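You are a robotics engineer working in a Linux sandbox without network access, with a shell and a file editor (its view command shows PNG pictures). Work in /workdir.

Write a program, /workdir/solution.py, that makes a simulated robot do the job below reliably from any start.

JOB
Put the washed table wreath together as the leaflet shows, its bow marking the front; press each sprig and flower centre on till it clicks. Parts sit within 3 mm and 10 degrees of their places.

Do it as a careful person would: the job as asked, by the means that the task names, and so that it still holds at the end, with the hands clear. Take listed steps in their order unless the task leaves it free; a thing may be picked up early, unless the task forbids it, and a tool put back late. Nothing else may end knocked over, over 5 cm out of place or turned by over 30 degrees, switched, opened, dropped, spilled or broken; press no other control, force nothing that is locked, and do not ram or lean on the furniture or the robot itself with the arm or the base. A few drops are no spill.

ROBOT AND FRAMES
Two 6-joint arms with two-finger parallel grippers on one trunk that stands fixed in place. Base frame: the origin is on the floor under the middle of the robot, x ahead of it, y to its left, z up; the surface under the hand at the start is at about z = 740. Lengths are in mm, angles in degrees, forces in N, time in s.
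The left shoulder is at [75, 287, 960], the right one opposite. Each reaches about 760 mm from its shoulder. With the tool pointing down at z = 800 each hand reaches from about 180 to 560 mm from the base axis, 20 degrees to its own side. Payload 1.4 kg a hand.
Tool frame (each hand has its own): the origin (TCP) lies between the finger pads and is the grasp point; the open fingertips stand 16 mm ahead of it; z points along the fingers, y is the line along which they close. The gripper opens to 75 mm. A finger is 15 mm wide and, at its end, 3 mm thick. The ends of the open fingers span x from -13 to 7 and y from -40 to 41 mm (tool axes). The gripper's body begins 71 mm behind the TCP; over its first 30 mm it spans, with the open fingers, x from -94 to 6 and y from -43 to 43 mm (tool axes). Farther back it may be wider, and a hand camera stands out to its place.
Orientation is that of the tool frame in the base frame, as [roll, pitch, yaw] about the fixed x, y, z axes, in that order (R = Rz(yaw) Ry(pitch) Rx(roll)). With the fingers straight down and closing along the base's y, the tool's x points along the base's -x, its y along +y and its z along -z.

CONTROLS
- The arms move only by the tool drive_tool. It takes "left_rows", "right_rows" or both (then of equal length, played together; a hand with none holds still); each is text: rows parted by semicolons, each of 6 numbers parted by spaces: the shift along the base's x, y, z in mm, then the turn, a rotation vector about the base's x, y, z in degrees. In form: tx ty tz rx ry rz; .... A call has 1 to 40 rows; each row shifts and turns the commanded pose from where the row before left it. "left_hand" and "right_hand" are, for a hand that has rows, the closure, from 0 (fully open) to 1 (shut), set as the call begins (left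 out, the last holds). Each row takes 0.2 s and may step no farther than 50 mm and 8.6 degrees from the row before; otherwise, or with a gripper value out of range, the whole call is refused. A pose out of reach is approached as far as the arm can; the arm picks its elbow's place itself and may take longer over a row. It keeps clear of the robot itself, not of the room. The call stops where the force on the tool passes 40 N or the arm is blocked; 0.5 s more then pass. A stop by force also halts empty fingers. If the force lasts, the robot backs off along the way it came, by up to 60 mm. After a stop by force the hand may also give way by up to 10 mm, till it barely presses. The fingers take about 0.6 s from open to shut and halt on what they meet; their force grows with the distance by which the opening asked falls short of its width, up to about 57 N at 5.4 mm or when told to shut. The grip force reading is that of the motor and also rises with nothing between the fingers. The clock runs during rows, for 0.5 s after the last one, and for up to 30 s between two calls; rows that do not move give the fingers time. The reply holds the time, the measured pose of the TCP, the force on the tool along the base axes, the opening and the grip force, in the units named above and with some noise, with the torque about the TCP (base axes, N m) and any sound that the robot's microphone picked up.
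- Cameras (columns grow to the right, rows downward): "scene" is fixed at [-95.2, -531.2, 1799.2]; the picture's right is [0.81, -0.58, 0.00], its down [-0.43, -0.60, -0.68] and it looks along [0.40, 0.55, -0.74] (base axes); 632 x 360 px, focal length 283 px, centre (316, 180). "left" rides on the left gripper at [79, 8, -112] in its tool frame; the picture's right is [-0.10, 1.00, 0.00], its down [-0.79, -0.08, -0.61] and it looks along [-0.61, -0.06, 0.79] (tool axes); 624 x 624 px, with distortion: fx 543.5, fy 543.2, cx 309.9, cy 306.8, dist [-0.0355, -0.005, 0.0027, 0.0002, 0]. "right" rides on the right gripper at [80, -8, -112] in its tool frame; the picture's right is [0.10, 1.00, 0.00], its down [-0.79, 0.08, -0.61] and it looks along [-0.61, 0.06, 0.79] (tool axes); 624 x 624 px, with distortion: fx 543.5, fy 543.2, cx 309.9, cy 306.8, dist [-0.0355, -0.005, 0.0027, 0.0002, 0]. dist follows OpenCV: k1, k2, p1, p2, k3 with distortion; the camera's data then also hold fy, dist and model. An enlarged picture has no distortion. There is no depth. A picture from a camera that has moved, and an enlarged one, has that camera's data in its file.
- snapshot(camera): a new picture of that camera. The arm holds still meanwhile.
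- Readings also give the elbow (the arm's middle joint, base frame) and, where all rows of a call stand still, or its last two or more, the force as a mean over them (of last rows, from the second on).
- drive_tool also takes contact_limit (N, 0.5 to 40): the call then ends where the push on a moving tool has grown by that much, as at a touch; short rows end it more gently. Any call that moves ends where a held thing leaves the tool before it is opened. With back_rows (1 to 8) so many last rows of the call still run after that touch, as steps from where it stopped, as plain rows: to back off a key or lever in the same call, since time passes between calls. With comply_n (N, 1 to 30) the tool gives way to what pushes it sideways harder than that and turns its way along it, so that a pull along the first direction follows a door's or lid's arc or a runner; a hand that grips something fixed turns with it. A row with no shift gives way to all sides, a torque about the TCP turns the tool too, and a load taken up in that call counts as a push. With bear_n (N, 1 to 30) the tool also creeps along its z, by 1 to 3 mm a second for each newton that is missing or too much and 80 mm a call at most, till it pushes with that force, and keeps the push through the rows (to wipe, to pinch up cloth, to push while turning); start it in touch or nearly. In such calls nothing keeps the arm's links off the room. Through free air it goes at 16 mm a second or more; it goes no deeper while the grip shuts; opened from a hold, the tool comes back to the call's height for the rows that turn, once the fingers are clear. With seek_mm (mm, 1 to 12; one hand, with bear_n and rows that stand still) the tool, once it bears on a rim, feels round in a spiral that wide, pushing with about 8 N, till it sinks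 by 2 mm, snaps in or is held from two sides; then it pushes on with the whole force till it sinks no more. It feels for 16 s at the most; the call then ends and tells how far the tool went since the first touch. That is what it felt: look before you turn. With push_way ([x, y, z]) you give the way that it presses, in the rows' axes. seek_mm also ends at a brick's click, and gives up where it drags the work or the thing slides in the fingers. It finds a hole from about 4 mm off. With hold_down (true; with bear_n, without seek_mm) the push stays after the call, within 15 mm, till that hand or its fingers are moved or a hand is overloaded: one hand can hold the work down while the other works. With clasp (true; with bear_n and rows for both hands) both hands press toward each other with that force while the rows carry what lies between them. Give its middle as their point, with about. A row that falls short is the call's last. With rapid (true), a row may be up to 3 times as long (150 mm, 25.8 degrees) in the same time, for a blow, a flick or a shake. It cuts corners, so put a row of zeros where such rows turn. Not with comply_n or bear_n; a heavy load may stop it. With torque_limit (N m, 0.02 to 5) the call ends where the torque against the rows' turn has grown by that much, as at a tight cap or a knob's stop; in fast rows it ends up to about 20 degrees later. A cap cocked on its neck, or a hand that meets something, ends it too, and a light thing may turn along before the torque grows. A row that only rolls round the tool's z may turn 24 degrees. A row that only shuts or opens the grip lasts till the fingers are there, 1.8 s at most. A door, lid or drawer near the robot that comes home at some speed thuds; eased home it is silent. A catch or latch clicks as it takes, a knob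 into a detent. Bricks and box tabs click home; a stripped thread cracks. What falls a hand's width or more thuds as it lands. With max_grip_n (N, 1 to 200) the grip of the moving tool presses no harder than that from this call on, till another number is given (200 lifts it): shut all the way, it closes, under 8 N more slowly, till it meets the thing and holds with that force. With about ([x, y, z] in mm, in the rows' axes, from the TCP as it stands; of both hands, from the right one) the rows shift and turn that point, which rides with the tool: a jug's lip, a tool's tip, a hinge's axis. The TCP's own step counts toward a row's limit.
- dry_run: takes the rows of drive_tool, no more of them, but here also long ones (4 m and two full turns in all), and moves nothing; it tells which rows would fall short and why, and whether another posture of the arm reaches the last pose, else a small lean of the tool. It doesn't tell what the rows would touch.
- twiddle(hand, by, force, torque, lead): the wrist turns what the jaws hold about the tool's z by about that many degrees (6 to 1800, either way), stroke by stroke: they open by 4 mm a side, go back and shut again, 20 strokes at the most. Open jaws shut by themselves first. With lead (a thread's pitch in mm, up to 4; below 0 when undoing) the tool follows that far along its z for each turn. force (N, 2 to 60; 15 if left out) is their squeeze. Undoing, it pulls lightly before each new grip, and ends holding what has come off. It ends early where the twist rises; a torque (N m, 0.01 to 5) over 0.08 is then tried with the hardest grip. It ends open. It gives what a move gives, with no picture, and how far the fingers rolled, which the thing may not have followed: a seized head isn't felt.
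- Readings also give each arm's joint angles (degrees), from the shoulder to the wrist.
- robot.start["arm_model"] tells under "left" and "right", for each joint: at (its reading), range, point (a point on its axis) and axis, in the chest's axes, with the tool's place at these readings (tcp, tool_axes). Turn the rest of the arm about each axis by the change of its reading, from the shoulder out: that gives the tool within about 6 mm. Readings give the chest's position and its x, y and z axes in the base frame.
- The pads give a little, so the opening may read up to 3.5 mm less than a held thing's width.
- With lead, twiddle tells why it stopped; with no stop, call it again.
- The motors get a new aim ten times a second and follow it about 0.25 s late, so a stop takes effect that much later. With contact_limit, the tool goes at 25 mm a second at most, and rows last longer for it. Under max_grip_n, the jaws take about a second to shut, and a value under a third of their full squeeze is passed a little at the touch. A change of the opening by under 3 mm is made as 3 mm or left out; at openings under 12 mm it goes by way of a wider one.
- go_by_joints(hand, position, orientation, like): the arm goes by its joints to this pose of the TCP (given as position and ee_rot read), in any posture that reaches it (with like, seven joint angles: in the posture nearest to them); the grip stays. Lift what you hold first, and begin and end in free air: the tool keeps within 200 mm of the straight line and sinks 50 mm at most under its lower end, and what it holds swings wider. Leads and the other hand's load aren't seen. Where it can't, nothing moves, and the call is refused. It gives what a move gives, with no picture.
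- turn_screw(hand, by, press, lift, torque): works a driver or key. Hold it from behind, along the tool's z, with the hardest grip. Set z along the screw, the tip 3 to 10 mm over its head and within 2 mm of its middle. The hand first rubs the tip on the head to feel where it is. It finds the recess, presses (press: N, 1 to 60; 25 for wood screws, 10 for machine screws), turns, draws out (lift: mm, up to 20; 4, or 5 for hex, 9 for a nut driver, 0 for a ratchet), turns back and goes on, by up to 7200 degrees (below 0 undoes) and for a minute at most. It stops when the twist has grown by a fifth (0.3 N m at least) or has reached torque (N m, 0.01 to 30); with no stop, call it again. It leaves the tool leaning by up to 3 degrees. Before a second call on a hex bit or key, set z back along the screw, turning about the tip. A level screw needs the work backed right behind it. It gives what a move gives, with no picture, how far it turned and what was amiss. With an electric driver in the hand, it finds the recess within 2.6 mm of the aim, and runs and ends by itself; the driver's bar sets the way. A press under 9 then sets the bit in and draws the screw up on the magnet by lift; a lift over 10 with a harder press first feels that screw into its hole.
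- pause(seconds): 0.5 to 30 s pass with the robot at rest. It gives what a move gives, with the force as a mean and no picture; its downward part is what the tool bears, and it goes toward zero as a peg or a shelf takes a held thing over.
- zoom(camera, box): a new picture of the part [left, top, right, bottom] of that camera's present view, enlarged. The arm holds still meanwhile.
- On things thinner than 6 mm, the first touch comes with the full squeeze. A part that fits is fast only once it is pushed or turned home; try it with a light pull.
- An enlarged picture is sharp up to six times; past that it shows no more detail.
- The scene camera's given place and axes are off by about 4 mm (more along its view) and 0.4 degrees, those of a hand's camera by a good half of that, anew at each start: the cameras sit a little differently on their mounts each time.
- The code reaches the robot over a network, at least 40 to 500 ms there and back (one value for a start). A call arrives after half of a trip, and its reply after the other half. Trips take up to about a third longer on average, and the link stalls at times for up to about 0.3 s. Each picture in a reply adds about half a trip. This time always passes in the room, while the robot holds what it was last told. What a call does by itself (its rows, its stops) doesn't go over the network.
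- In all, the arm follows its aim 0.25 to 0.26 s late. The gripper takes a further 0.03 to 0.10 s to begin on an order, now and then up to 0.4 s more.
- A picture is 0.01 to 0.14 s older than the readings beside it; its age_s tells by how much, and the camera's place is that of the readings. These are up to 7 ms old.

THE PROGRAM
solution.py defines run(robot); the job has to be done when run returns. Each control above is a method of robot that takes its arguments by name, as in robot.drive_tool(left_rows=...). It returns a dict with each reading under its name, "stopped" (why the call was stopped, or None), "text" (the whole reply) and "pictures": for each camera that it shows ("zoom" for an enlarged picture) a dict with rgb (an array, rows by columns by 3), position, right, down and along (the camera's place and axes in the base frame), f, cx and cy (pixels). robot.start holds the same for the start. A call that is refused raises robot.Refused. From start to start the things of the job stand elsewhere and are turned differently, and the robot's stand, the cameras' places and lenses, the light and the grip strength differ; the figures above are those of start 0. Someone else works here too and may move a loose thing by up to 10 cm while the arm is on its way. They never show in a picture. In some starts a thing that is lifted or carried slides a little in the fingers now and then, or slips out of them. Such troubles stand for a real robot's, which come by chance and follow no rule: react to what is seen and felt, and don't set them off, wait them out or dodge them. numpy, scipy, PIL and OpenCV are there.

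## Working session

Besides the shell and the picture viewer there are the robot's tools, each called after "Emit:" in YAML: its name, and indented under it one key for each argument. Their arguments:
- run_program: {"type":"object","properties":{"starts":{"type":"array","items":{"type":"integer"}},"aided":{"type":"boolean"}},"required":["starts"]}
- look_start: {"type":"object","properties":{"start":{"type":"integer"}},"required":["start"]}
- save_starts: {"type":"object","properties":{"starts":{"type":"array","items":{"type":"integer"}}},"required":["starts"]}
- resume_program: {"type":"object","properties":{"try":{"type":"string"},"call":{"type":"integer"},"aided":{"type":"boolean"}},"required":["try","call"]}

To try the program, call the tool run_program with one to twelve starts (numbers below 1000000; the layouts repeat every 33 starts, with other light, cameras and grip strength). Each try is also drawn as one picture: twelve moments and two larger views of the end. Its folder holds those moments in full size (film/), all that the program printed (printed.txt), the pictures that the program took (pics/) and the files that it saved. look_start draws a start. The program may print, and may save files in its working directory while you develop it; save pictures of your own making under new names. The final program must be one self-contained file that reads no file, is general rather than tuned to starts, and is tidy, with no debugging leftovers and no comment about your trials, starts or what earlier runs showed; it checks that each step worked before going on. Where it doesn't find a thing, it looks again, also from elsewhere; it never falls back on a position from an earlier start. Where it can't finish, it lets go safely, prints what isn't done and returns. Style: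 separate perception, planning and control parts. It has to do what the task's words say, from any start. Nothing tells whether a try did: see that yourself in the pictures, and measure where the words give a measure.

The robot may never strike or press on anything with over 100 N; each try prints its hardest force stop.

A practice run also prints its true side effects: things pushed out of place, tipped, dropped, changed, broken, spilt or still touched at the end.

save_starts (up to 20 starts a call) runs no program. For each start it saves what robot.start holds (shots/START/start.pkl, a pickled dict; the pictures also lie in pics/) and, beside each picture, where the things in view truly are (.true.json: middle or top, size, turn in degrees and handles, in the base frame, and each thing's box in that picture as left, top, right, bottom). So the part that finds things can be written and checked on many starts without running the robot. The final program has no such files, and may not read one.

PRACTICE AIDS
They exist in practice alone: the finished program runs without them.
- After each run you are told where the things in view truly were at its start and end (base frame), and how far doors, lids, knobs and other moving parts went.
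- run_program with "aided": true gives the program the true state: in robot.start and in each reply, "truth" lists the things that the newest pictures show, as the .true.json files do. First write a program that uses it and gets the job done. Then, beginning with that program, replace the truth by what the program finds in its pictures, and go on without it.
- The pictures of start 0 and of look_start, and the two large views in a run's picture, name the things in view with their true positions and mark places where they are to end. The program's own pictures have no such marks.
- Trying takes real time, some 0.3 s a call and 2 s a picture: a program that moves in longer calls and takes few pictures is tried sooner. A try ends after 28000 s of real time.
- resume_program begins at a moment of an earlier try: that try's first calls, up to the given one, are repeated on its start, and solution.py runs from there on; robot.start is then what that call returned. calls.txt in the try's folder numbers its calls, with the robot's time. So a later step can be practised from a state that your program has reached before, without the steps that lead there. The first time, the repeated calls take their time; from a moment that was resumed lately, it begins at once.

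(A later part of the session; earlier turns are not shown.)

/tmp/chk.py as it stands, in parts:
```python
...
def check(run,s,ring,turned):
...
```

Emit:
run_program:
  starts: [252,285,267,300,304,308,312,316,323,328,329,351]

```text
start 252: the program ran to its end; ended at 1695 s after 779 calls; force stops 0; side effects: none; picture: runs/033_start252/film.png
truly, at the start (base frame, mm): wreath ring middle [472.0, 132.0, 779.0], turned 16.0 degrees; plastic flower middle [610.0, -153.0, 758.0], turned -90.0 degrees; plastic flower middle [610.0, -243.0, 758.0], turned -90.0 degrees; plastic flower middle [532.0, -244.0, 758.0], turned -90.0 degrees; plastic flower middle [532.0, -154.0, 758.0], turned -90.0 degrees; battery candle middle [417.0, -143.0, 797.0], turned -90.0 degrees; berry sprig middle [603.0, 449.0, 759.0], turned 43.0 degrees; flower centre middle [564.0, -336.0, 748.0], turned -177.0 degrees; leaf sprig middle [620.0, 385.0, 760.0], turned 179.0 degrees; berry sprig middle [510.0, 368.0, 759.0], turned 83.0 degrees; flower centre middle [514.0, -335.0, 748.0], turned -40.0 degrees; leaf sprig middle [544.0, 426.0, 759.0], turned 37.0 degrees; berry sprig middle [448.0, 407.0, 760.0], turned -63.0 degrees; flower centre middle [435.0, -217.0, 752.0], turned -88.0 degrees; leaf sprig middle [387.0, 393.0, 774.0], turned -154.0 degrees; berry sprig middle [386.0, 504.0, 760.0], turned -11.0 degrees
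truly, at the end (base frame, mm): wreath ring middle [472.0, 132.0, 779.0], turned 16.0 degrees; plastic flower middle [395.0, 175.0, 806.0], turned -54.0 degrees; plastic flower middle [515.0, 209.0, 806.0], turned -28.0 degrees; plastic flower middle [549.0, 89.0, 806.0], turned -44.0 degrees; plastic flower middle [429.0, 55.0, 806.0], turned -122.0 degrees; battery candle middle [471.0, 132.0, 803.0], turned -60.0 degrees; berry sprig middle [427.0, 208.0, 797.0], turned 63.0 degrees; leaf sprig middle [560.0, 133.0, 797.0], turned 166.0 degrees; berry sprig middle [517.0, 57.0, 797.0], turned 48.0 degrees; flower centre middle [549.0, 89.0, 816.0], turned -9.0 degrees; leaf sprig middle [384.0, 131.0, 797.0], turned 1.0 degrees; berry sprig middle [548.0, 177.0, 797.0], turned 107.0 degrees; leaf sprig middle [471.0, 220.0, 797.0], turned -179.0 degrees; berry sprig middle [396.0, 88.0, 797.0], turned -137.0 degrees; flower centre middle [515.0, 209.0, 816.0], turned 75.0 degrees; leaf sprig middle [473.0, 44.0, 797.0], turned -73.0 degrees

start 285: the program ran to its end; ended at 1756 s after 767 calls; force stops 0; side effects: none; picture: runs/033_start285/film.png
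truly, at the start (base frame, mm): wreath ring middle [472.0, 132.0, 779.0], turned 16.0 degrees; plastic flower middle [610.0, -153.0, 758.0], turned -90.0 degrees; plastic flower middle [610.0, -243.0, 758.0], turned -90.0 degrees; plastic flower middle [532.0, -244.0, 758.0], turned -90.0 degrees; plastic flower middle [532.0, -154.0, 758.0], turned -90.0 degrees; battery candle middle [417.0, -143.0, 797.0], turned -90.0 degrees; berry sprig middle [603.0, 449.0, 759.0], turned 43.0 degrees; flower centre middle [564.0, -336.0, 748.0], turned -177.0 degrees; berry sprig middle [510.0, 368.0, 759.0], turned 83.0 degrees; flower centre middle [514.0, -335.0, 748.0], turned -40.0 degrees; leaf sprig middle [544.0, 426.0, 759.0], turned 37.0 degrees; berry sprig middle [448.0, 407.0, 760.0], turned -63.0 degrees; flower centre middle [435.0, -217.0, 752.0], turned -88.0 degrees; leaf sprig middle [387.0, 393.0, 774.0], turned -154.0 degrees; berry sprig middle [386.0, 504.0, 760.0], turned -11.0 degrees; flower centre middle [488.0, -291.0, 752.0], turned -91.0 degrees
truly, at the end (base frame, mm): wreath ring middle [495.0, 62.0, 779.0], turned 16.0 degrees; plastic flower middle [418.0, 106.0, 806.0], turned -61.0 degrees; plastic flower middle [538.0, 139.0, 806.0], turned -29.0 degrees; plastic flower middle [572.0, 19.0, 806.0], turned -45.0 degrees; plastic flower middle [452.0, -14.0, 806.0], turned -105.0 degrees; battery candle middle [494.0, 62.0, 803.0], turned -74.0 degrees; berry sprig middle [450.0, 138.0, 797.0], turned 63.0 degrees; flower centre middle [418.0, 106.0, 816.0], turned -132.0 degrees; leaf sprig middle [583.0, 63.0, 797.0], turned -89.0 degrees; berry sprig middle [540.0, -13.0, 797.0], turned 50.0 degrees; flower centre middle [572.0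, 19.0, 816.0], turned -7.0 degrees; leaf sprig middle [496.0, -26.0, 797.0], turned -40.0 degrees; berry sprig middle [571.0, 107.0, 797.0], turned -160.0 degrees; flower centre middle [452.0, -14.0, 816.0], turned -71.0 degrees; leaf sprig middle [494.0, 150.0, 797.0], turned 178.0 degrees; berry sprig middle [419.0, 18.0, 797.0], turned -132.0 degrees

start 267: the program ran to its end; ended at 1841 s after 839 calls; force stops 0; side effects: none; picture: runs/033_start267/film.png
truly, at the start (base frame, mm): wreath ring middle [472.0, 174.0, 779.0], turned -108.0 degrees; plastic flower middle [607.0, -108.0, 758.0], turned -88.0 degrees; plastic flower middle [611.0, -198.0, 758.0], turned -88.0 degrees; plastic flower middle [533.0, -201.0, 758.0], turned -88.0 degrees; plastic flower middle [529.0, -111.0, 758.0], turned -88.0 degrees; battery candle middle [400.0, -88.0, 797.0], turned -56.0 degrees; berry sprig middle [705.0, 456.0, 756.0], turned -172.0 degrees; leaf sprig middle [621.0, 433.0, 759.0], turned 163.0 degrees; berry sprig middle [520.0, 428.0, 759.0], turned 63.0 degrees; flower centre middle [495.0, -296.0, 748.0], turned -119.0 degrees; leaf sprig middle [570.0, 516.0, 759.0], turned 15.0 degrees; berry sprig middle [459.0, 443.0, 774.0], turned 132.0 degrees; leaf sprig middle [369.0, 580.0, 774.0], turned -91.0 degrees; berry sprig middle [387.0, 527.0, 774.0], turned -117.0 degrees; flower centre middle [443.0, -234.0, 752.0], turned 6.0 degrees; leaf sprig middle [473.0, 517.0, 760.0], turned 139.0 degrees
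truly, at the end (base frame, mm): wreath ring middle [472.0, 174.0, 779.0], turned -108.0 degrees; plastic flower middle [393.0, 133.0, 806.0], turned -5.0 degrees; plastic flower middle [432.0, 252.0, 806.0], turned -10.0 degrees; plastic flower middle [550.0, 214.0, 806.0], turned -87.0 degrees; plastic flower middle [512.0, 95.0, 806.0], turned -77.0 degrees; battery candle middle [471.0, 173.0, 803.0], turned -30.0 degrees; berry sprig middle [560.0, 169.0, 797.0], turned -168.0 degrees; leaf sprig middle [398.0, 221.0, 797.0], turned -79.0 degrees; berry sprig middle [467.0, 86.0, 797.0], turned -150.0 degrees; leaf sprig middle [546.0, 126.0, 797.0], turned 13.0 degrees; berry sprig middle [476.0, 262.0, 797.0], turned 115.0 degrees; flower centre middle [550.0, 214.0, 816.0], turned 108.0 degrees; leaf sprig middle [519.0, 248.0, 797.0], turned -138.0 degrees; berry sprig middle [384.0, 178.0, 797.0], turned -164.0 degrees; flower centre middle [431.0, 252.0, 816.0], turned 62.0 degrees; leaf sprig middle [424.0, 100.0, 797.0], turned -62.0 degrees

start 300: the program ran to its end; ended at 2110 s after 898 calls; force stops 0; side effects: none; picture: runs/033_start300/film.png
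truly, at the start (base frame, mm): wreath ring middle [472.0, 174.0, 779.0], turned -108.0 degrees; plastic flower middle [607.0, -108.0, 758.0], turned -88.0 degrees; plastic flower middle [611.0, -198.0, 758.0], turned -88.0 degrees; plastic flower middle [533.0, -201.0, 758.0], turned -88.0 degrees; battery candle middle [400.0, -88.0, 797.0], turned -56.0 degrees; berry sprig middle [520.0, 428.0, 759.0], turned 63.0 degrees; flower centre middle [495.0, -296.0, 748.0], turned -119.0 degrees; leaf sprig middle [570.0, 516.0, 759.0], turned 15.0 degrees; berry sprig middle [459.0, 443.0, 774.0], turned 132.0 degrees; leaf sprig middle [369.0, 580.0, 774.0], turned -91.0 degrees; berry sprig middle [387.0, 527.0, 774.0], turned -117.0 degrees; flower centre middle [443.0, -234.0, 752.0], turned 6.0 degrees; leaf sprig middle [473.0, 517.0, 760.0], turned 139.0 degrees; tea towel middle [100.0, -475.0, 999.0], its own corners [[316.0, -469.0, 847.0], [-103.0, -463.0, 833.0], [-112.0, -482.0, 852.0], [295.0, -491.0, 835.0]], 6% lying open; white drying tray middle [501.0, -157.0, 750.0], turned -88.0 degrees; white drying tray middle [495.0, 485.0, 748.0], turned -90.0 degrees
truly, at the end (base frame, mm): wreath ring middle [472.0, 174.0, 779.0], turned -108.0 degrees; plastic flower middle [550.0, 214.0, 806.0], turned -79.0 degrees; plastic flower middle [512.0, 96.0, 806.0], turned -76.0 degrees; battery candle middle [472.0, 174.0, 803.0], turned -30.0 degrees; berry sprig middle [560.0, 170.0, 797.0], turned -169.0 degrees; flower centre middle [512.0, 96.0, 816.0], turned 163.0 degrees; leaf sprig middle [398.0, 221.0, 797.0], turned -48.0 degrees; berry sprig middle [468.0, 86.0, 797.0], turned -75.0 degrees; leaf sprig middle [424.0, 100.0, 797.0], turned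 -20.0 degrees; berry sprig middle [476.0, 262.0, 797.0], turned 115.0 degrees; flower centre middle [432.0, 252.0, 816.0], turned 122.0 degrees; leaf sprig middle [520.0, 248.0, 797.0], turned -139.0 degrees; berry sprig middle [384.0, 178.0, 797.0], turned -163.0 degrees; flower centre middle [550.0, 214.0, 816.0], turned 34.0 degrees; leaf sprig middle [546.0, 126.0, 797.0], turned -36.0 degrees; tea towel middle [100.0, -475.0, 999.0], its own corners [[316.0, -469.0, 847.0], [-103.0, -463.0, 833.0], [-112.0, -482.0, 852.0], [295.0, -491.0, 835.0]], 6% lying open

start 304: the program ran to its end; ended at 1525 s after 736 calls; force stops 0; side effects: none; picture: runs/033_start304/film.png
truly, at the start (base frame, mm): wreath ring middle [380.0, -11.0, 779.0], turned 109.0 degrees; plastic flower middle [487.0, -256.0, 758.0], turned -87.0 degrees; plastic flower middle [492.0, -346.0, 758.0], turned -87.0 degrees; plastic flower middle [414.0, -350.0, 758.0], turned -87.0 degrees; plastic flower middle [409.0, -260.0, 758.0], turned -87.0 degrees; battery candle middle [302.0, -254.0, 797.0], turned 86.0 degrees; berry sprig middle [497.0, 368.0, 774.0], turned -92.0 degrees; flower centre middle [321.0, -401.0, 752.0], turned -33.0 degrees; leaf sprig middle [570.0, 296.0, 756.0], turned 103.0 degrees; berry sprig middle [477.0, 290.0, 760.0], turned -10.0 degrees; leaf sprig middle [407.0, 332.0, 759.0], turned -89.0 degrees; berry sprig middle [366.0, 257.0, 759.0], turned 143.0 degrees; flower centre middle [286.0, -460.0, 748.0], turned 127.0 degrees; leaf sprig middle [278.0, 292.0, 774.0], turned -156.0 degrees; berry sprig middle [286.0, 348.0, 759.0], turned -43.0 degrees; flower centre middle [355.0, -359.0, 752.0], turned 140.0 degrees
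truly, at the end (base frame, mm): wreath ring middle [380.0, -11.0, 779.0], turned 110.0 degrees; plastic flower middle [418.0, 68.0, 806.0], turned -113.0 degrees; plastic flower middle [301.0, 27.0, 806.0], turned -38.0 degrees; plastic flower middle [342.0, -90.0, 806.0], turned -97.0 degrees; plastic flower middle [460.0, -49.0, 806.0], turned -38.0 degrees; battery candle middle [380.0, -10.0, 803.0], turned 120.0 degrees; berry sprig middle [331.0, 62.0, 797.0], turned -147.0 degrees; flower centre middle [418.0, 69.0, 816.0], turned 109.0 degrees; leaf sprig middle [468.0, -4.0, 797.0], turned 66.0 degrees; berry sprig middle [308.0, -60.0, 797.0], turned 36.0 degrees; flower centre middle [301.0, 27.0, 816.0], turned 12.0 degrees; leaf sprig middle [387.0, -98.0, 797.0], turned 124.0 degrees; berry sprig middle [453.0, 39.0, 797.0], turned 66.0 degrees; flower centre middle [343.0, -90.0, 816.0], turned -169.0 degrees; leaf sprig middle [374.0, 77.0, 797.0], turned 175.0 degrees; berry sprig middle [430.0, -83.0, 797.0], turned 142.0 degrees

start 308: the program ran to its end; ended at 2234 s after 869 calls; force stops 0; side effects: none; picture: runs/033_start308/film.png
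truly, at the start (base frame, mm): wreath ring middle [402.0, 129.0, 779.0], turned 30.0 degrees; plastic flower middle [513.0, -154.0, 758.0], turned -87.0 degrees; plastic flower middle [518.0, -244.0, 758.0], turned -87.0 degrees; plastic flower middle [440.0, -248.0, 758.0], turned -87.0 degrees; plastic flower middle [435.0, -159.0, 758.0], turned -87.0 degrees; battery candle middle [273.0, -358.0, 793.0], turned -17.0 degrees; berry sprig middle [515.0, 407.0, 760.0], turned 34.0 degrees; flower centre middle [375.0, -190.0, 752.0], turned 131.0 degrees; leaf sprig middle [590.0, 407.0, 756.0], turned 29.0 degrees; berry sprig middle [466.0, 386.0, 760.0], turned 8.0 degrees; flower centre middle [466.0, -339.0, 748.0], turned -38.0 degrees; leaf sprig middle [450.0, 462.0, 760.0], turned -74.0 degrees; berry sprig middle [364.0, 367.0, 759.0], turned 53.0 degrees; flower centre middle [513.0, -348.0, 748.0], turned -108.0 degrees; leaf sprig middle [265.0, 399.0, 760.0], turned -12.0 degrees; berry sprig middle [272.0, 465.0, 760.0], turned 31.0 degrees
truly, at the end (base frame, mm): wreath ring middle [402.0, 129.0, 779.0], turned 30.0 degrees; plastic flower middle [317.0, 151.0, 806.0], turned -42.0 degrees; plastic flower middle [424.0, 214.0, 806.0], turned -27.0 degrees; plastic flower middle [486.0, 106.0, 806.0], turned -42.0 degrees; plastic flower middle [379.0, 43.0, 806.0], turned -87.0 degrees; battery candle middle [401.0, 127.0, 803.0], turned 119.0 degrees; berry sprig middle [464.0, 191.0, 797.0], turned -63.0 degrees; leaf sprig middle [317.0, 106.0, 797.0], turned -179.0 degrees; berry sprig middle [339.0, 66.0, 797.0], turned 137.0 degrees; leaf sprig middle [425.0, 44.0, 797.0], turned 31.0 degrees; berry sprig middle [464.0, 66.0, 797.0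], turned 14.0 degrees; flower centre middle [487.0, 106.0, 816.0], turned -62.0 degrees; leaf sprig middle [487.0, 151.0, 797.0], turned -105.0 degrees; berry sprig middle [339.0, 191.0, 797.0], turned -14.0 degrees; leaf sprig middle [379.0, 214.0, 797.0], turned -88.0 degrees; white drying tray middle [407.0, -205.0, 750.0], turned -87.0 degrees

start 312: the program ran to its end; ended at 1873 s after 795 calls; force stops 0; side effects: none; picture: runs/033_start312/film.png
truly, at the start (base frame, mm): wreath ring middle [453.0, 39.0, 779.0], turned -95.0 degrees; plastic flower middle [541.0, -260.0, 758.0], turned -89.0 degrees; plastic flower middle [542.0, -350.0, 758.0], turned -89.0 degrees; plastic flower middle [464.0, -351.0, 758.0], turned -89.0 degrees; plastic flower middle [463.0, -261.0, 758.0], turned -89.0 degrees; battery candle middle [311.0, -285.0, 797.0], turned 119.0 degrees; berry sprig middle [546.0, 399.0, 759.0], turned -113.0 degrees; leaf sprig middle [686.0, 318.0, 756.0], turned -150.0 degrees; berry sprig middle [522.0, 255.0, 759.0], turned 88.0 degrees; flower centre middle [383.0, -328.0, 752.0], turned -19.0 degrees; leaf sprig middle [487.0, 359.0, 760.0], turned 83.0 degrees; berry sprig middle [432.0, 322.0, 760.0], turned -11.0 degrees; flower centre middle [501.0, -451.0, 748.0], turned -61.0 degrees; leaf sprig middle [324.0, 312.0, 760.0], turned -14.0 degrees; berry sprig middle [355.0, 395.0, 759.0], turned 14.0 degrees; flower centre middle [357.0, -448.0, 748.0], turned -139.0 degrees
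truly, at the end (base frame, mm): wreath ring middle [453.0, 39.0, 779.0], turned -95.0 degrees; plastic flower middle [520.0, 96.0, 806.0], turned -34.0 degrees; plastic flower middle [510.0, -28.0, 806.0], turned -49.0 degrees; plastic flower middle [386.0, -18.0, 806.0], turned 26.0 degrees; plastic flower middle [396.0, 106.0, 806.0], turned -50.0 degrees; battery candle middle [453.0, 38.0, 803.0], turned 116.0 degrees; berry sprig middle [437.0, 126.0, 797.0], turned 42.0 degrees; flower centre middle [510.0, -28.0, 816.0], turned 67.0 degrees; leaf sprig middle [483.0, 122.0, 797.0], turned 133.0 degrees; berry sprig middle [540.0, 55.0, 797.0], turned -8.0 degrees; flower centre middle [396.0, 106.0, 816.0], turned 37.0 degrees; leaf sprig middle [423.0, -44.0, 797.0], turned 88.0 degrees; berry sprig middle [469.0, -47.0, 797.0], turned 10.0 degrees; flower centre middle [386.0, -18.0, 816.0], turned -6.0 degrees; leaf sprig middle [536.0, 10.0, 797.0], turned -18.0 degrees; berry sprig middle [366.0, 24.0, 797.0], turned 86.0 degrees

start 316: the program ran to its end; ended at 1726 s after 796 calls; force stops 0; side effects: none; picture: runs/033_start316/film.png
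truly, at the start (base frame, mm): wreath ring middle [483.0, 95.0, 779.0], turned -163.0 degrees; plastic flower middle [598.0, -155.0, 758.0], turned -92.0 degrees; plastic flower middle [594.0, -245.0, 758.0], turned -92.0 degrees; plastic flower middle [516.0, -242.0, 758.0], turned -92.0 degrees; plastic flower middle [520.0, -152.0, 758.0], turned -92.0 degrees; battery candle middle [373.0, -269.0, 797.0], turned 28.0 degrees; berry sprig middle [611.0, 391.0, 760.0], turned 50.0 degrees; flower centre middle [636.0, -329.0, 748.0], turned 88.0 degrees; leaf sprig middle [729.0, 384.0, 756.0], turned -17.0 degrees; berry sprig middle [545.0, 385.0, 760.0], turned -154.0 degrees; flower centre middle [456.0, -344.0, 748.0], turned -99.0 degrees; leaf sprig middle [515.0, 456.0, 760.0], turned 135.0 degrees; berry sprig middle [459.0, 396.0, 774.0], turned 136.0 degrees; flower centre middle [452.0, -225.0, 752.0], turned 141.0 degrees; leaf sprig middle [387.0, 390.0, 774.0], turned -150.0 degrees; flower centre middle [561.0, -364.0, 748.0], turned 93.0 degrees
truly, at the end (base frame, mm): wreath ring middle [483.0, 95.0, 779.0], turned -162.0 degrees; plastic flower middle [405.0, 136.0, 806.0], turned -60.0 degrees; plastic flower middle [523.0, 173.0, 806.0], turned -46.0 degrees; plastic flower middle [561.0, 54.0, 806.0], turned -60.0 degrees; plastic flower middle [442.0, 16.0, 806.0], turned -105.0 degrees; battery candle middle [484.0, 94.0, 803.0], turned 61.0 degrees; berry sprig middle [557.0, 142.0, 797.0], turned -89.0 degrees; flower centre middle [524.0, 173.0, 816.0], turned -162.0 degrees; leaf sprig middle [571.0, 99.0, 797.0], turned 19.0 degrees; berry sprig middle [530.0, 21.0, 797.0], turned -165.0 degrees; leaf sprig middle [487.0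, 7.0, 797.0], turned -60.0 degrees; berry sprig middle [436.0, 169.0, 797.0], turned 110.0 degrees; leaf sprig middle [395.0, 91.0, 797.0], turned 139.0 degrees; berry sprig middle [409.0, 48.0, 797.0], turned 152.0 degrees; flower centre middle [561.0, 54.0, 816.0], turned 126.0 degrees; leaf sprig middle [479.0, 183.0, 797.0], turned -82.0 degrees

start 323: the program ran to its end; ended at 1890 s after 833 calls; force stops 0; side effects: none; picture: runs/033_start323/film.png
truly, at the start (base frame, mm): wreath ring middle [488.0, 41.0, 779.0], turned -92.0 degrees; plastic flower middle [603.0, -170.0, 758.0], turned -90.0 degrees; plastic flower middle [603.0, -260.0, 758.0], turned -90.0 degrees; plastic flower middle [525.0, -260.0, 758.0], turned -90.0 degrees; plastic flower middle [525.0, -170.0, 758.0], turned -90.0 degrees; battery candle middle [410.0, -159.0, 797.0], turned -90.0 degrees; berry sprig middle [585.0, 439.0, 759.0], turned -135.0 degrees; leaf sprig middle [657.0, 387.0, 757.0], turned -81.0 degrees; berry sprig middle [452.0, 359.0, 759.0], turned -14.0 degrees; leaf sprig middle [502.0, 392.0, 759.0], turned -115.0 degrees; berry sprig middle [578.0, 368.0, 759.0], turned 64.0 degrees; flower centre middle [554.0, -374.0, 748.0], turned 12.0 degrees; leaf sprig middle [429.0, 429.0, 759.0], turned -101.0 degrees; berry sprig middle [370.0, 487.0, 760.0], turned -29.0 degrees; flower centre middle [491.0, -344.0, 748.0], turned 89.0 degrees; leaf sprig middle [479.0, 484.0, 759.0], turned 78.0 degrees
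truly, at the end (base frame, mm): wreath ring middle [487.0, 41.0, 779.0], turned -92.0 degrees; plastic flower middle [551.0, 101.0, 806.0], turned -50.0 degrees; plastic flower middle [547.0, -24.0, 806.0], turned -62.0 degrees; plastic flower middle [423.0, -19.0, 806.0], turned -122.0 degrees; plastic flower middle [427.0, 104.0, 806.0], turned -64.0 degrees; battery candle middle [488.0, 40.0, 803.0], turned -62.0 degrees; berry sprig middle [468.0, 126.0, 797.0], turned -109.0 degrees; flower centre middle [547.0, -24.0, 816.0], turned 85.0 degrees; leaf sprig middle [513.0, 125.0, 797.0], turned 135.0 degrees; berry sprig middle [402.0, 21.0, 797.0], turned 153.0 degrees; leaf sprig middle [403.0, 66.0, 797.0], turned 27.0 degrees; berry sprig middle [507.0, -45.0, 797.0], turned 44.0 degrees; flower centre middle [427.0, 105.0, 816.0], turned 70.0 degrees; leaf sprig middle [462.0, -44.0, 797.0], turned 117.0 degrees; berry sprig middle [573.0, 60.0, 797.0], turned 32.0 degrees; flower centre middle [552.0, 101.0, 816.0], turned 86.0 degrees

start 328: the program ran to its end; ended at 1769 s after 827 calls; force stops 0; side effects: none; picture: runs/033_start328/film.png
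truly, at the start (base frame, mm): wreath ring middle [531.0, 88.0, 779.0], turned -22.0 degrees; plastic flower middle [643.0, -189.0, 758.0], turned -92.0 degrees; plastic flower middle [639.0, -279.0, 758.0], turned -92.0 degrees; plastic flower middle [561.0, -275.0, 758.0], turned -92.0 degrees; plastic flower middle [565.0, -185.0, 758.0], turned -92.0 degrees; battery candle middle [412.0, -221.0, 797.0], turned -152.0 degrees; berry sprig middle [650.0, 525.0, 755.0], turned 89.0 degrees; flower centre middle [441.0, -458.0, 748.0], turned 118.0 degrees; leaf sprig middle [649.0, 347.0, 774.0], turned -17.0 degrees; berry sprig middle [577.0, 348.0, 774.0], turned 20.0 degrees; flower centre middle [678.0, -395.0, 748.0], turned -134.0 degrees; leaf sprig middle [578.0, 432.0, 774.0], turned 94.0 degrees; berry sprig middle [522.0, 355.0, 760.0], turned 95.0 degrees; flower centre middle [561.0, -425.0, 748.0], turned -23.0 degrees; leaf sprig middle [433.0, 351.0, 774.0], turned -155.0 degrees; berry sprig middle [416.0, 466.0, 760.0], turned 0.0 degrees
truly, at the end (base frame, mm): wreath ring middle [530.0, 88.0, 779.0], turned -22.0 degrees; plastic flower middle [496.0, 169.0, 806.0], turned -60.0 degrees; plastic flower middle [611.0, 122.0, 806.0], turned -60.0 degrees; plastic flower middle [564.0, 7.0, 806.0], turned -54.0 degrees; plastic flower middle [449.0, 53.0, 806.0], turned -12.0 degrees; battery candle middle [529.0, 88.0, 803.0], turned -130.0 degrees; berry sprig middle [618.0, 77.0, 797.0], turned 112.0 degrees; flower centre middle [612.0, 122.0, 816.0], turned -178.0 degrees; leaf sprig middle [584.0, 158.0, 797.0], turned -25.0 degrees; berry sprig middle [443.0, 99.0, 797.0], turned -1.0 degrees; leaf sprig middle [477.0, 18.0,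 797.0], turned 43.0 degrees; berry sprig middle [542.0, 175.0, 797.0], turned -67.0 degrees; leaf sprig middle [460.0, 141.0, 797.0], turned -146.0 degrees; berry sprig middle [519.0, 1.0, 797.0], turned -21.0 degrees; leaf sprig middle [601.0, 35.0, 797.0], turned -38.0 degrees; tea towel middle [150.0, -575.0, 999.0], its own corners [[366.0, -569.0, 847.0], [-53.0, -563.0, 833.0], [-62.0, -582.0, 852.0], [345.0, -591.0, 835.0]], 6% lying open

start 329: the program ran to its end; ended at 1838 s after 778 calls; force stops 0; side effects: none; picture: runs/033_start329/film.png
truly, at the start (base frame, mm): wreath ring middle [484.0, 75.0, 779.0], turned -84.0 degrees; plastic flower middle [627.0, -167.0, 758.0], turned -91.0 degrees; plastic flower middle [625.0, -257.0, 758.0], turned -91.0 degrees; plastic flower middle [547.0, -256.0, 758.0], turned -91.0 degrees; plastic flower middle [549.0, -166.0, 758.0], turned -91.0 degrees; battery candle middle [434.0, -154.0, 797.0], turned -91.0 degrees; berry sprig middle [782.0, 408.0, 756.0], turned 36.0 degrees; flower centre middle [424.0, -368.0, 748.0], turned 110.0 degrees; leaf sprig middle [634.0, 387.0, 774.0], turned -107.0 degrees; berry sprig middle [540.0, 357.0, 759.0], turned 57.0 degrees; flower centre middle [593.0, -360.0, 748.0], turned 49.0 degrees; leaf sprig middle [549.0, 457.0, 759.0], turned -49.0 degrees; berry sprig middle [459.0, 393.0, 774.0], turned 132.0 degrees; flower centre middle [543.0, -341.0, 748.0], turned 171.0 degrees; leaf sprig middle [396.0, 435.0, 759.0], turned 5.0 degrees; berry sprig middle [405.0, 495.0, 759.0], turned 27.0 degrees
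truly, at the end (base frame, mm): wreath ring middle [483.0, 75.0, 779.0], turned -84.0 degrees; plastic flower middle [539.0, 144.0, 806.0], turned -47.0 degrees; plastic flower middle [552.0, 19.0, 806.0], turned -55.0 degrees; plastic flower middle [428.0, 8.0, 806.0], turned -100.0 degrees; plastic flower middle [415.0, 131.0, 806.0], turned -58.0 degrees; battery candle middle [483.0, 76.0, 803.0], turned -70.0 degrees; berry sprig middle [566.0, 106.0, 797.0], turned -83.0 degrees; flower centre middle [428.0, 7.0, 816.0], turned 160.0 degrees; leaf sprig middle [498.0, 162.0, 797.0], turned -130.0 degrees; berry sprig middle [514.0, -7.0, 797.0], turned -54.0 degrees; flower centre middle [415.0, 131.0, 816.0], turned 114.0 degrees; leaf sprig middle [570.0, 61.0, 797.0], turned -55.0 degrees; berry sprig middle [401.0, 44.0, 797.0], turned 78.0 degrees; flower centre middle [539.0, 143.0, 816.0], turned -169.0 degrees; leaf sprig middle [397.0, 90.0, 797.0], turned -161.0 degrees; berry sprig middle [452.0, 158.0, 797.0], turned -11.0 degrees

start 351: the program ran to its end; ended at 1700 s after 786 calls; force stops 0; side effects: none; picture: runs/033_start351/film.png
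truly, at the start (base frame, mm): wreath ring middle [472.0, 132.0, 779.0], turned 16.0 degrees; plastic flower middle [532.0, -154.0, 758.0], turned -90.0 degrees; berry sprig middle [603.0, 449.0, 759.0], turned 43.0 degrees; flower centre middle [564.0, -336.0, 748.0], turned -177.0 degrees; leaf sprig middle [620.0, 385.0, 760.0], turned 179.0 degrees; berry sprig middle [510.0, 368.0, 759.0], turned 83.0 degrees; flower centre middle [514.0, -335.0, 748.0], turned -41.0 degrees; leaf sprig middle [544.0, 425.0, 759.0], turned 37.0 degrees; berry sprig middle [448.0, 407.0, 760.0], turned -63.0 degrees; flower centre middle [435.0, -217.0, 752.0], turned -88.0 degrees; leaf sprig middle [387.0, 393.0, 774.0], turned -154.0 degrees; berry sprig middle [386.0, 504.0, 760.0], turned -11.0 degrees; leaf sprig middle [459.0, 477.0, 774.0], turned -43.0 degrees; tea towel middle [100.0, -525.0, 999.0], its own corners [[315.0, -519.0, 847.0], [-103.0, -513.0, 833.0], [-112.0, -532.0, 852.0], [295.0, -541.0, 835.0]], 6% lying open; white drying tray middle [495.0, 435.0, 748.0], turned -90.0 degrees; white drying tray middle [502.0, -199.0, 750.0], turned -90.0 degrees
truly, at the end (base frame, mm): wreath ring middle [472.0, 132.0, 779.0], turned 16.0 degrees; plastic flower middle [395.0, 175.0, 806.0], turned -58.0 degrees; plastic flower middle [515.0, 209.0, 806.0], turned -29.0 degrees; plastic flower middle [549.0, 89.0, 806.0], turned -43.0 degrees; plastic flower middle [429.0, 55.0, 806.0], turned -108.0 degrees; battery candle middle [471.0, 132.0, 803.0], turned -61.0 degrees; berry sprig middle [427.0, 208.0, 797.0], turned 61.0 degrees; flower centre middle [395.0, 175.0, 816.0], turned -116.0 degrees; leaf sprig middle [560.0, 133.0, 797.0], turned 167.0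 degrees; berry sprig middle [517.0, 57.0, 797.0], turned 46.0 degrees; flower centre middle [549.0, 89.0, 816.0], turned -10.0 degrees; leaf sprig middle [384.0, 131.0, 797.0], turned 0.0 degrees; berry sprig middle [548.0, 177.0, 797.0], turned -156.0 degrees; flower centre middle [429.0, 56.0, 816.0], turned -59.0 degrees; leaf sprig middle [471.0, 220.0, 797.0], turned 178.0 degrees; flower centre middle [515.0, 209.0, 816.0], turned 73.0 degrees
```

```bash
cd /workdir; ls; cmp solution.py old/final_d.py && echo same; cat /tmp/zs.py; echo ----; cat /tmp/tl.py; echo ----; cat /tmp/chk.py
```

```text
__pycache__
aimstat.py
aimtest.py
body.py
dev.py
fake.py
mk.sh
mont.py
old
pics
runs
shots
show.py
solution.py
src
start0
worlds.pkl
worlds2.pkl
same
import sys,glob,re,cv2,numpy as np
run,s,a,b=sys.argv[1],sys.argv[2],int(sys.argv[3]),int(sys.argv[4]); cols=int(sys.argv[5]) if len(sys.argv)>5 else 6
P=sorted(glob.glob(f'/workdir/runs/{run}_start{s}/pics/*.png'),key=lambda p:int(re.findall(r'(\d+)_\w+\.png',p)[0]))
num=lambda p:int(re.findall(r'(\d+)_\w+\.png',p)[0])
if b==0:
    print(' '.join(p.split('/')[-1][:-4].replace('_left','l').replace('_right','r').replace('_zoom','Z') for p in P if num(p)>=a)); sys.exit()
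w=1800//cols; ims=[]
for p in P:
    if a<=num(p)<=b:
        im=cv2.resize(cv2.imread(p),(w,w),interpolation=cv2.INTER_AREA); im=np.clip(255*(im/255.)**0.75,0,255).astype(np.uint8)
        cv2.putText(im,p.split('/')[-1][:-4],(4,20),0,0.7,(0,255,255),2); ims.append(im)
while len(ims)%cols: ims.append(0*ims[0])
cv2.imwrite('/tmp/m1.png',np.vstack([np.hstack(ims[i:i+cols]) for i in range(0,len(ims),cols)]))
----
import sys,glob,re,json,numpy as np
run=sys.argv[1]
for s in sys.argv[2:]:
    P=sorted(glob.glob(f'/workdir/runs/{run}_start{s}/pics/*.png'),key=lambda p:int(re.findall(r'(\d+)_\w+\.png',p)[0]))
    seq=''.join({'left':'l','right':'r','zoom':'Z','scene':''}[re.findall(r'\d+_(\w+)\.png',p)[0]] for p in P)
    seq=re.sub('Z+','| ',seq)
    print(s,seq.count('|'),' '.join((w if len(w)<10 else f'<{len(w)-1}>|') for w in seq.split()))
----
import sys,glob,re,cv2,json,numpy as np
def pics(run,s): return sorted(glob.glob(f'/workdir/runs/{run}_start{s}/pics/*.png'),key=lambda p:int(re.findall(r'(\d+)_\w+\.png',p)[0]))
def back(p,mask,z):
    j=json.load(open(p[:-3]+'json')); v,u=np.nonzero(mask)
    R=np.array([j['right'],j['down'],j['along']]); o=np.array(j['position'])
    d=np.stack([(u-j['cx'])/j['f'],(v-j['cy'])/j['f'],np.ones(len(u))],1)@R
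    return o+d*((z-o[2])/d[:,2])[:,None]
def check(run,s,ring,turned):
    P=[p for p in pics(run,s) if 'zoom' not in p and 'scene' not in p]
    def votes(P,f,z,rad,angs,tol):
        out=np.zeros(4)
        T=np.array(ring)+rad*np.stack([np.cos(np.radians(angs)),np.sin(np.radians(angs))],1)
        for p in P:
            h,sa,va=cv2.split(cv2.cvtColor(cv2.imread(p),cv2.COLOR_BGR2HSV)); m=f(h,sa,va)
            if m.sum():
                q=back(p,m,z)[:,:2]; out+=(np.linalg.norm(q[:,None]-T,axis=2)<tol).sum(0)
        return out
    A=turned+90*np.arange(4)
    bow=votes(P[2:16],lambda h,s,v:((h<3)|(h>172))&(s>150)&(v>50),762,108,A,30)
    b=A[bow.argmax()]; F=b+45+90*np.arange(4)
    pu=votes(P[-24:],lambda h,s,v:(h>118)&(h<145)&(s>70)&(v>40),808,88,F,40)
    pi=votes(P[-24:],lambda h,s,v:(h>160)&(h<178)&(s>70)&(s<165)&(v>90),808,88,F,40)
    print(s,'bow at turned%+d'%(90*bow.argmax()),'share %.2f'%(bow.max()/bow.sum()),'flowers from the bow:',['purple' if a>c else 'pink' for a,c in zip(pu,pi)],np.round(np.maximum(pu,pi)/(pu+pi+1e-9),2))
if __name__=='__main__':
    for s,x,y,t in [(221,402,66,30),(222,482,-35,116),(223,480,29,-160),(224,488,41,-92),(225,401,131,31),(226,398,38,26),(227,373,-88,10),(228,458,64,163),(229,531,88,-22),(230,483,75,-84),(231,416,20,-139),(232,411,-46,101)]:
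        check('028',s,(x,y),t)
```

```bash
cd /workdir; python3 /tmp/tl.py 033 252 285 267 300 304 308 312 316 323 328 329 351; python3 - <<'E'
import sys; sys.path.insert(0,'/tmp')
from chk import check
for s,x,y,t in [(252,472,132,16),(351,472,132,16),(285,495,62,16),(267,472,174,-108),(300,472,174,-108),(304,380,-11,110),(308,402,129,30),(312,453,39,-95),(316,483,95,-162),(323,487,41,-92),(328,530,88,-22),(329,483,75,-84)]:
    check('033',s,(x,y),t)
E
python3 /tmp/zs.py 033 285 0 60 6; ls runs/033_start285 runs/033_start285/film; head -40 runs/033_start285/calls.txt
```

```text
252 17 <36>| lllllrr| rrllllrr| rlllllrr| <16>| llllll| llllll| llllllrr| <11>| llrrr| rrrr| rrrr| rrrlll| lrrr| rrrrr| rlrrr| rlrrlll| ll
285 18 <35>| rrrrl| lllllrr| rrllllrr| rrllllrr| <10>| llllll| llllll| llllllrr| rrllllrr| rlrrr| rrrr| rrrr| rrrlll| lrrr| rrrrr| rrrrr| rrrrr| rl
267 18 <36>| lllll| llllll| <10>| <10>| llllll| llllllrr| rlllllrr| <14>| llrrr| rrrr| rrrlll| l| lrrlll| lrrr| rlrrr| rllll| llrrlll| ll
300 20 <36>| lllll| llllll| <10>| <10>| llllll| llllllrr| r| rlllllrr| <15>| llrrr| rrrr| rrrlll| l| l| lrrr| rrrr| rlrrr| <9>| llrrlll| ll
304 17 <36>| rllll| llllllrr| rrllllrr| <15>| llllll| llllll| llllllrr| <11>| llrrr| rrrr| rrrr| rrrr| rrrr| rrrrr| rrrrr| rrrrr| rr
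308 18 <33>| rllllrr| rrllllrr| r| rrllllrr| <11>| rlllll| llllllrr| rrllllrr| <11>| llrrr| rrrr| rrrr| <37>| lrrr| rrrrr| rrlll| llrrr| rl
312 17 <36>| rllllrr| rrllllrr| <10>| <11>| llllllrr| rrllllrr| rrllllrr| <10>| llrrr| rrrr| rrrr| rrrlll| lrrr| rrrrr| rrrrr| rrrrr| rl
316 18 <36>| r| rllll| llllllrr| <10>| <14>| llllll| llllll| llllllrr| <14>| llrrr| rrrr| rrrr| rrrlll| lrrr| rrrrr| rrrrr| rlrrlll| ll
323 18 <36>| rllllrr| rrllllrr| rrllllrr| <13>| llll| llllllrr| rrllllrr| rrllllrr| rrllllrr| rlrrr| rrrr| rrrr| rrrlll| lrrr| rrrrr| rlrrr| rrrrr| rl
328 17 <36>| rllll| llllllrr| <10>| <14>| llllll| llllll| llllll| llllllrr| rlrrr| rrrr| rrrr| rrrlll| lrrr| rrrrr| rrrrr| <33>| lll
329 18 <36>| rllll| <10>| llllllrr| r| <11>| llllll| llllllrr| rrllllrr| rrllllrr| rlrrr| rrrr| rrrr| rrrlll| lrrr| rrrrr| rrrrr| rlrrr| rl
351 17 <36>| lllllrr| rrllllrr| rlllllrr| <10>| llllll| llllll| llllllrr| <11>| llrrr| rrrr| rrrr| rrrlll| lrrr| rrrrr| rlrrr| <9>| ll
252 bow at turned+270 share 1.00 flowers from the bow: ['purple', 'pink', 'purple', 'pink'] [1. 1. 1. 1.]
351 bow at turned+270 share 1.00 flowers from the bow: ['purple', 'pink', 'purple', 'pink'] [0.99 1.   1.   1.  ]
285 bow at turned+0 share nan flowers from the bow: ['pink', 'purple', 'pink', 'purple'] [1.   1.   1.   0.99]
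267 bow at turned+270 share 1.00 flowers from the bow: ['purple', 'pink', 'purple', 'pink'] [1.   0.99 0.99 1.  ]
300 bow at turned+270 share 1.00 flowers from the bow: ['purple', 'pink', 'purple', 'pink'] [1. 1. 1. 1.]
304 bow at turned+270 share 1.00 flowers from the bow: ['purple', 'pink', 'purple', 'pink'] [1. 1. 1. 1.]
308 bow at turned+270 share 1.00 flowers from the bow: ['purple', 'pink', 'purple', 'pink'] [1. 1. 1. 1.]
312 bow at turned+270 share 1.00 flowers from the bow: ['purple', 'pink', 'purple', 'pink'] [1.   1.   0.99 1.  ]
316 bow at turned+270 share 1.00 flowers from the bow: ['purple', 'pink', 'purple', 'pink'] [1. 1. 1. 1.]
323 bow at turned+270 share 1.00 flowers from the bow: ['purple', 'pink', 'purple', 'pink'] [1. 1. 1. 1.]
328 bow at turned+270 share 1.00 flowers from the bow: ['purple', 'pink', 'pink', 'pink'] [1. 1. 0. 0.]
329 bow at turned+270 share 1.00 flowers from the bow: ['purple', 'pink', 'purple', 'pink'] [1. 1. 1. 1.]
runs/033_start285:
calls.txt
film
film.png
pics
printed.txt
solution.py

runs/033_start285/film:
00_0s.png
01_61s.png
02_101s.png
03_185s.png
04_285s.png
05_404s.png
06_624s.png
07_819s.png
08_1011s.png
09_1247s.png
10_1461s.png
11_1756s.png
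1 2.3 s drive_tool
2 5.0 s drive_tool
3 9.5 s drive_tool
4 9.8 s snapshot
5 14.6 s drive_tool
6 17.5 s drive_tool
7 17.7 s snapshot
8 23.9 s drive_tool
9 24.1 s snapshot
10 28.2 s drive_tool
11 28.4 s snapshot
12 32.0 s drive_tool
13 32.2 s snapshot
14 40.2 s drive_tool
15 40.4 s snapshot
16 44.0 s drive_tool
17 44.2 s snapshot
18 48.9 s drive_tool
19 49.1 s snapshot
20 55.9 s drive_tool
21 61.4 s drive_tool
22 61.6 s snapshot
23 65.2 s drive_tool
24 65.4 s snapshot
25 68.9 s drive_tool
26 69.1 s snapshot
27 75.1 s drive_tool
28 75.3 s snapshot
29 80.3 s drive_tool
30 80.5 s snapshot
31 84.4 s drive_tool
32 84.6 s snapshot
33 88.2 s drive_tool
34 88.4 s snapshot
35 93.7 s drive_tool
36 100.5 s drive_tool
37 100.8 s snapshot
38 103.8 s drive_tool
39 104.0 s snapshot
40 108.2 s drive_tool/tmp/chk.py:23: RuntimeWarning: invalid value encountered in scalar divide
  print(s,'bow at turned%+d'%(90*bow.argmax()),'share %.2f'%(bow.max()/bow.sum()),'flowers from the bow:',['purple' if a>c else 'pink' for a,c in zip(pu,pi)],np.round(np.maximum(pu,pi)/(pu+pi+1e-9),2))
```

View /tmp/m1.png

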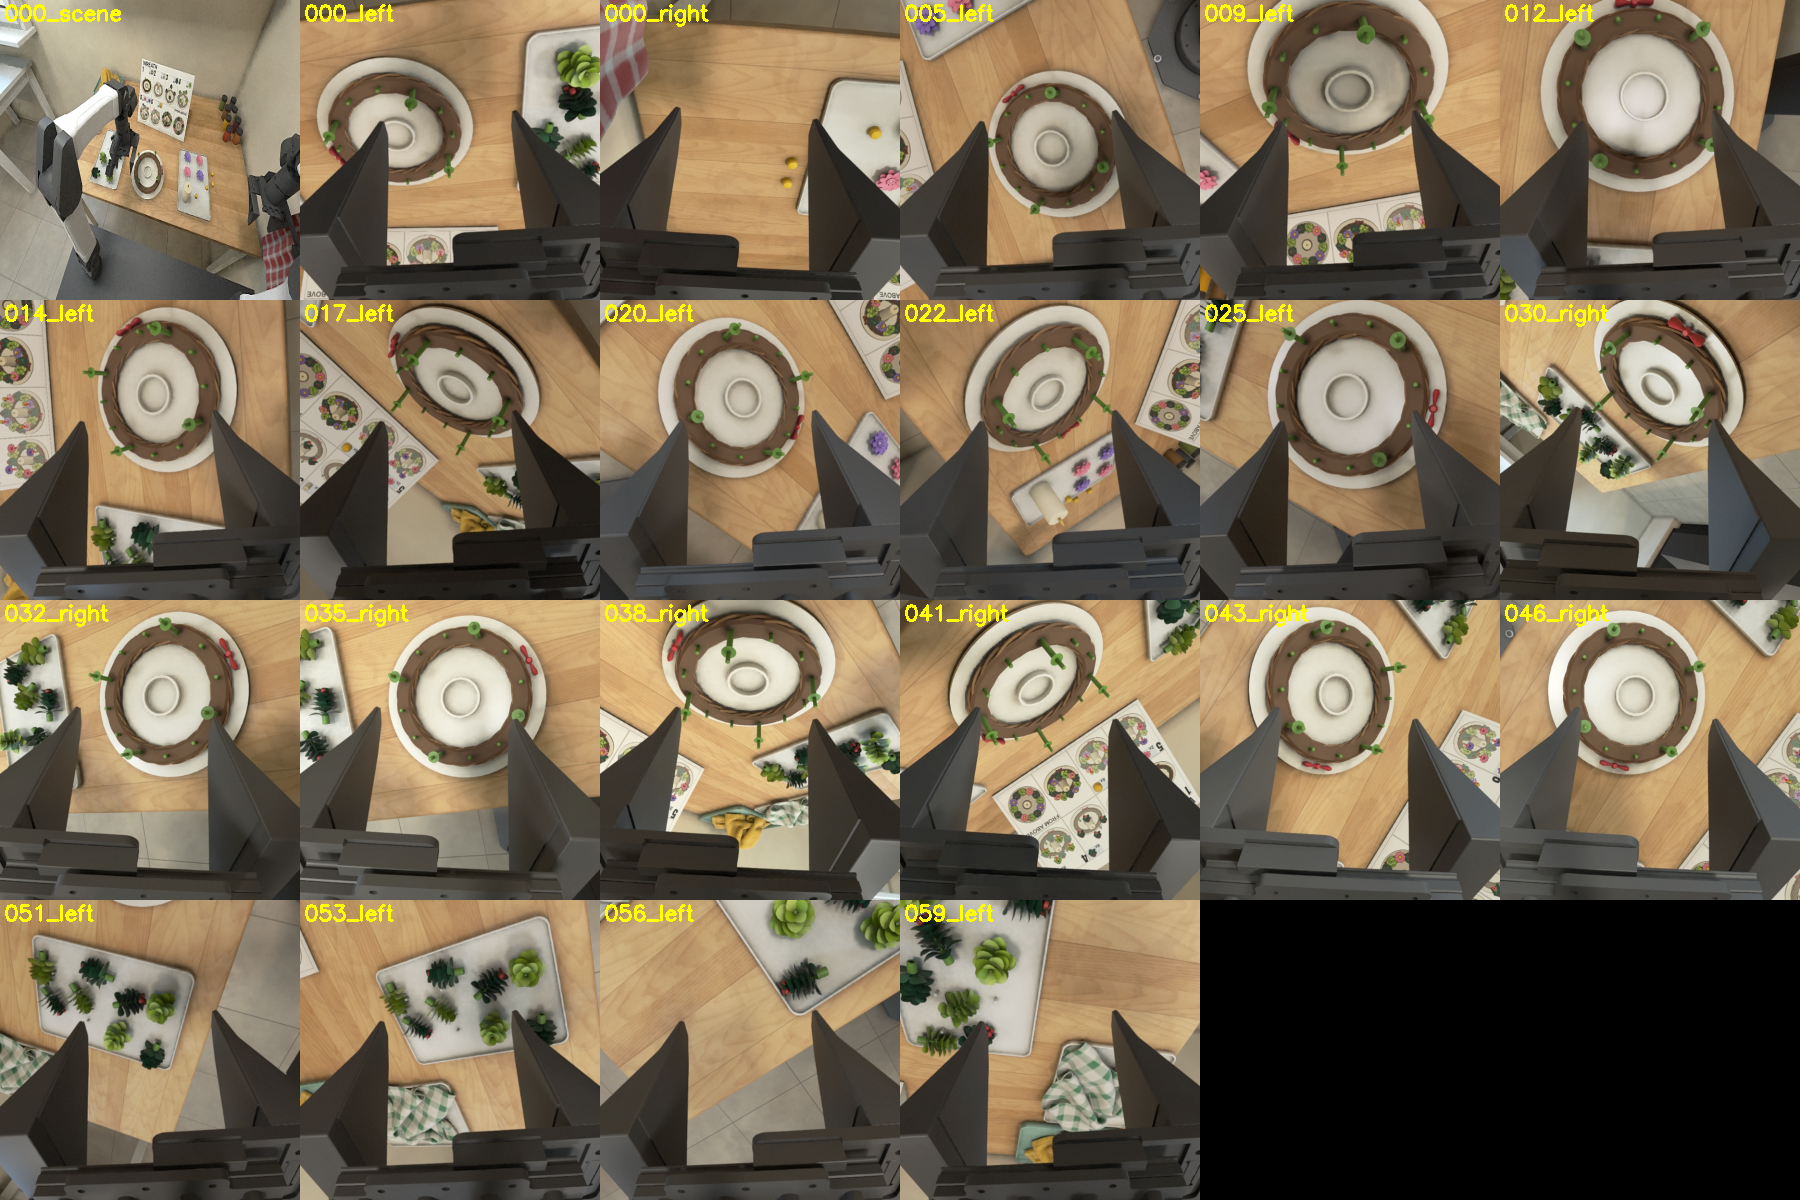

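```bash
cd /workdir; python3 /tmp/zs.py 033 285 60 0; python3 /tmp/zs.py 033 285 88 190 8; python3 /tmp/zs.py 033 328 1200 0; python3 /tmp/zs.py 033 308 900 0
```

```text
061l 064l 066l 069l 073r 075r 078r 080r 083r 085r 087r 092l 095l 104l 106Z 108Z 114r 116r 118r 121r 124l 127Z 129Z 141l 144l 146l 148l 157l 159r 169r 171Z 173Z 183r 186r 197l 199l 201l 212l 213r 221r 223Z 226Z 252r 256r 266l 269l 271l 282l 283r 292r 294Z 304r 308l 319l 321l 323l 331l 332r 342l 343r 352l 354Z 356Z 365l 368l 379l 381l 383l 391l 393Z 402l 405l 416l 418l 420l 427l 429Z 431Z 442l 445l 455l 457l 459l 468l 469r 477r 479Z 491r 494r 504l 506l 508l 517l 518r 527r 529Z 548r 552l 563r 565r 574r 576Z 578Z 587r 589r 591r 599r 601Z 603Z 614r 616r 618r 626r 628Z 630Z 641r 643r 645r 659l 661l 668l 670Z 672Z 681l 683r 685r 693r 695Z 697Z 706r 709r 719r 721r 729r 731Z 733Z 744r 747r 757r 759r 767r 769Z 771Z 780r 783r 794r 796r 803r 806Z 808Z 817r 821l

900r 908r 910Z 912Z 921r 926l
```

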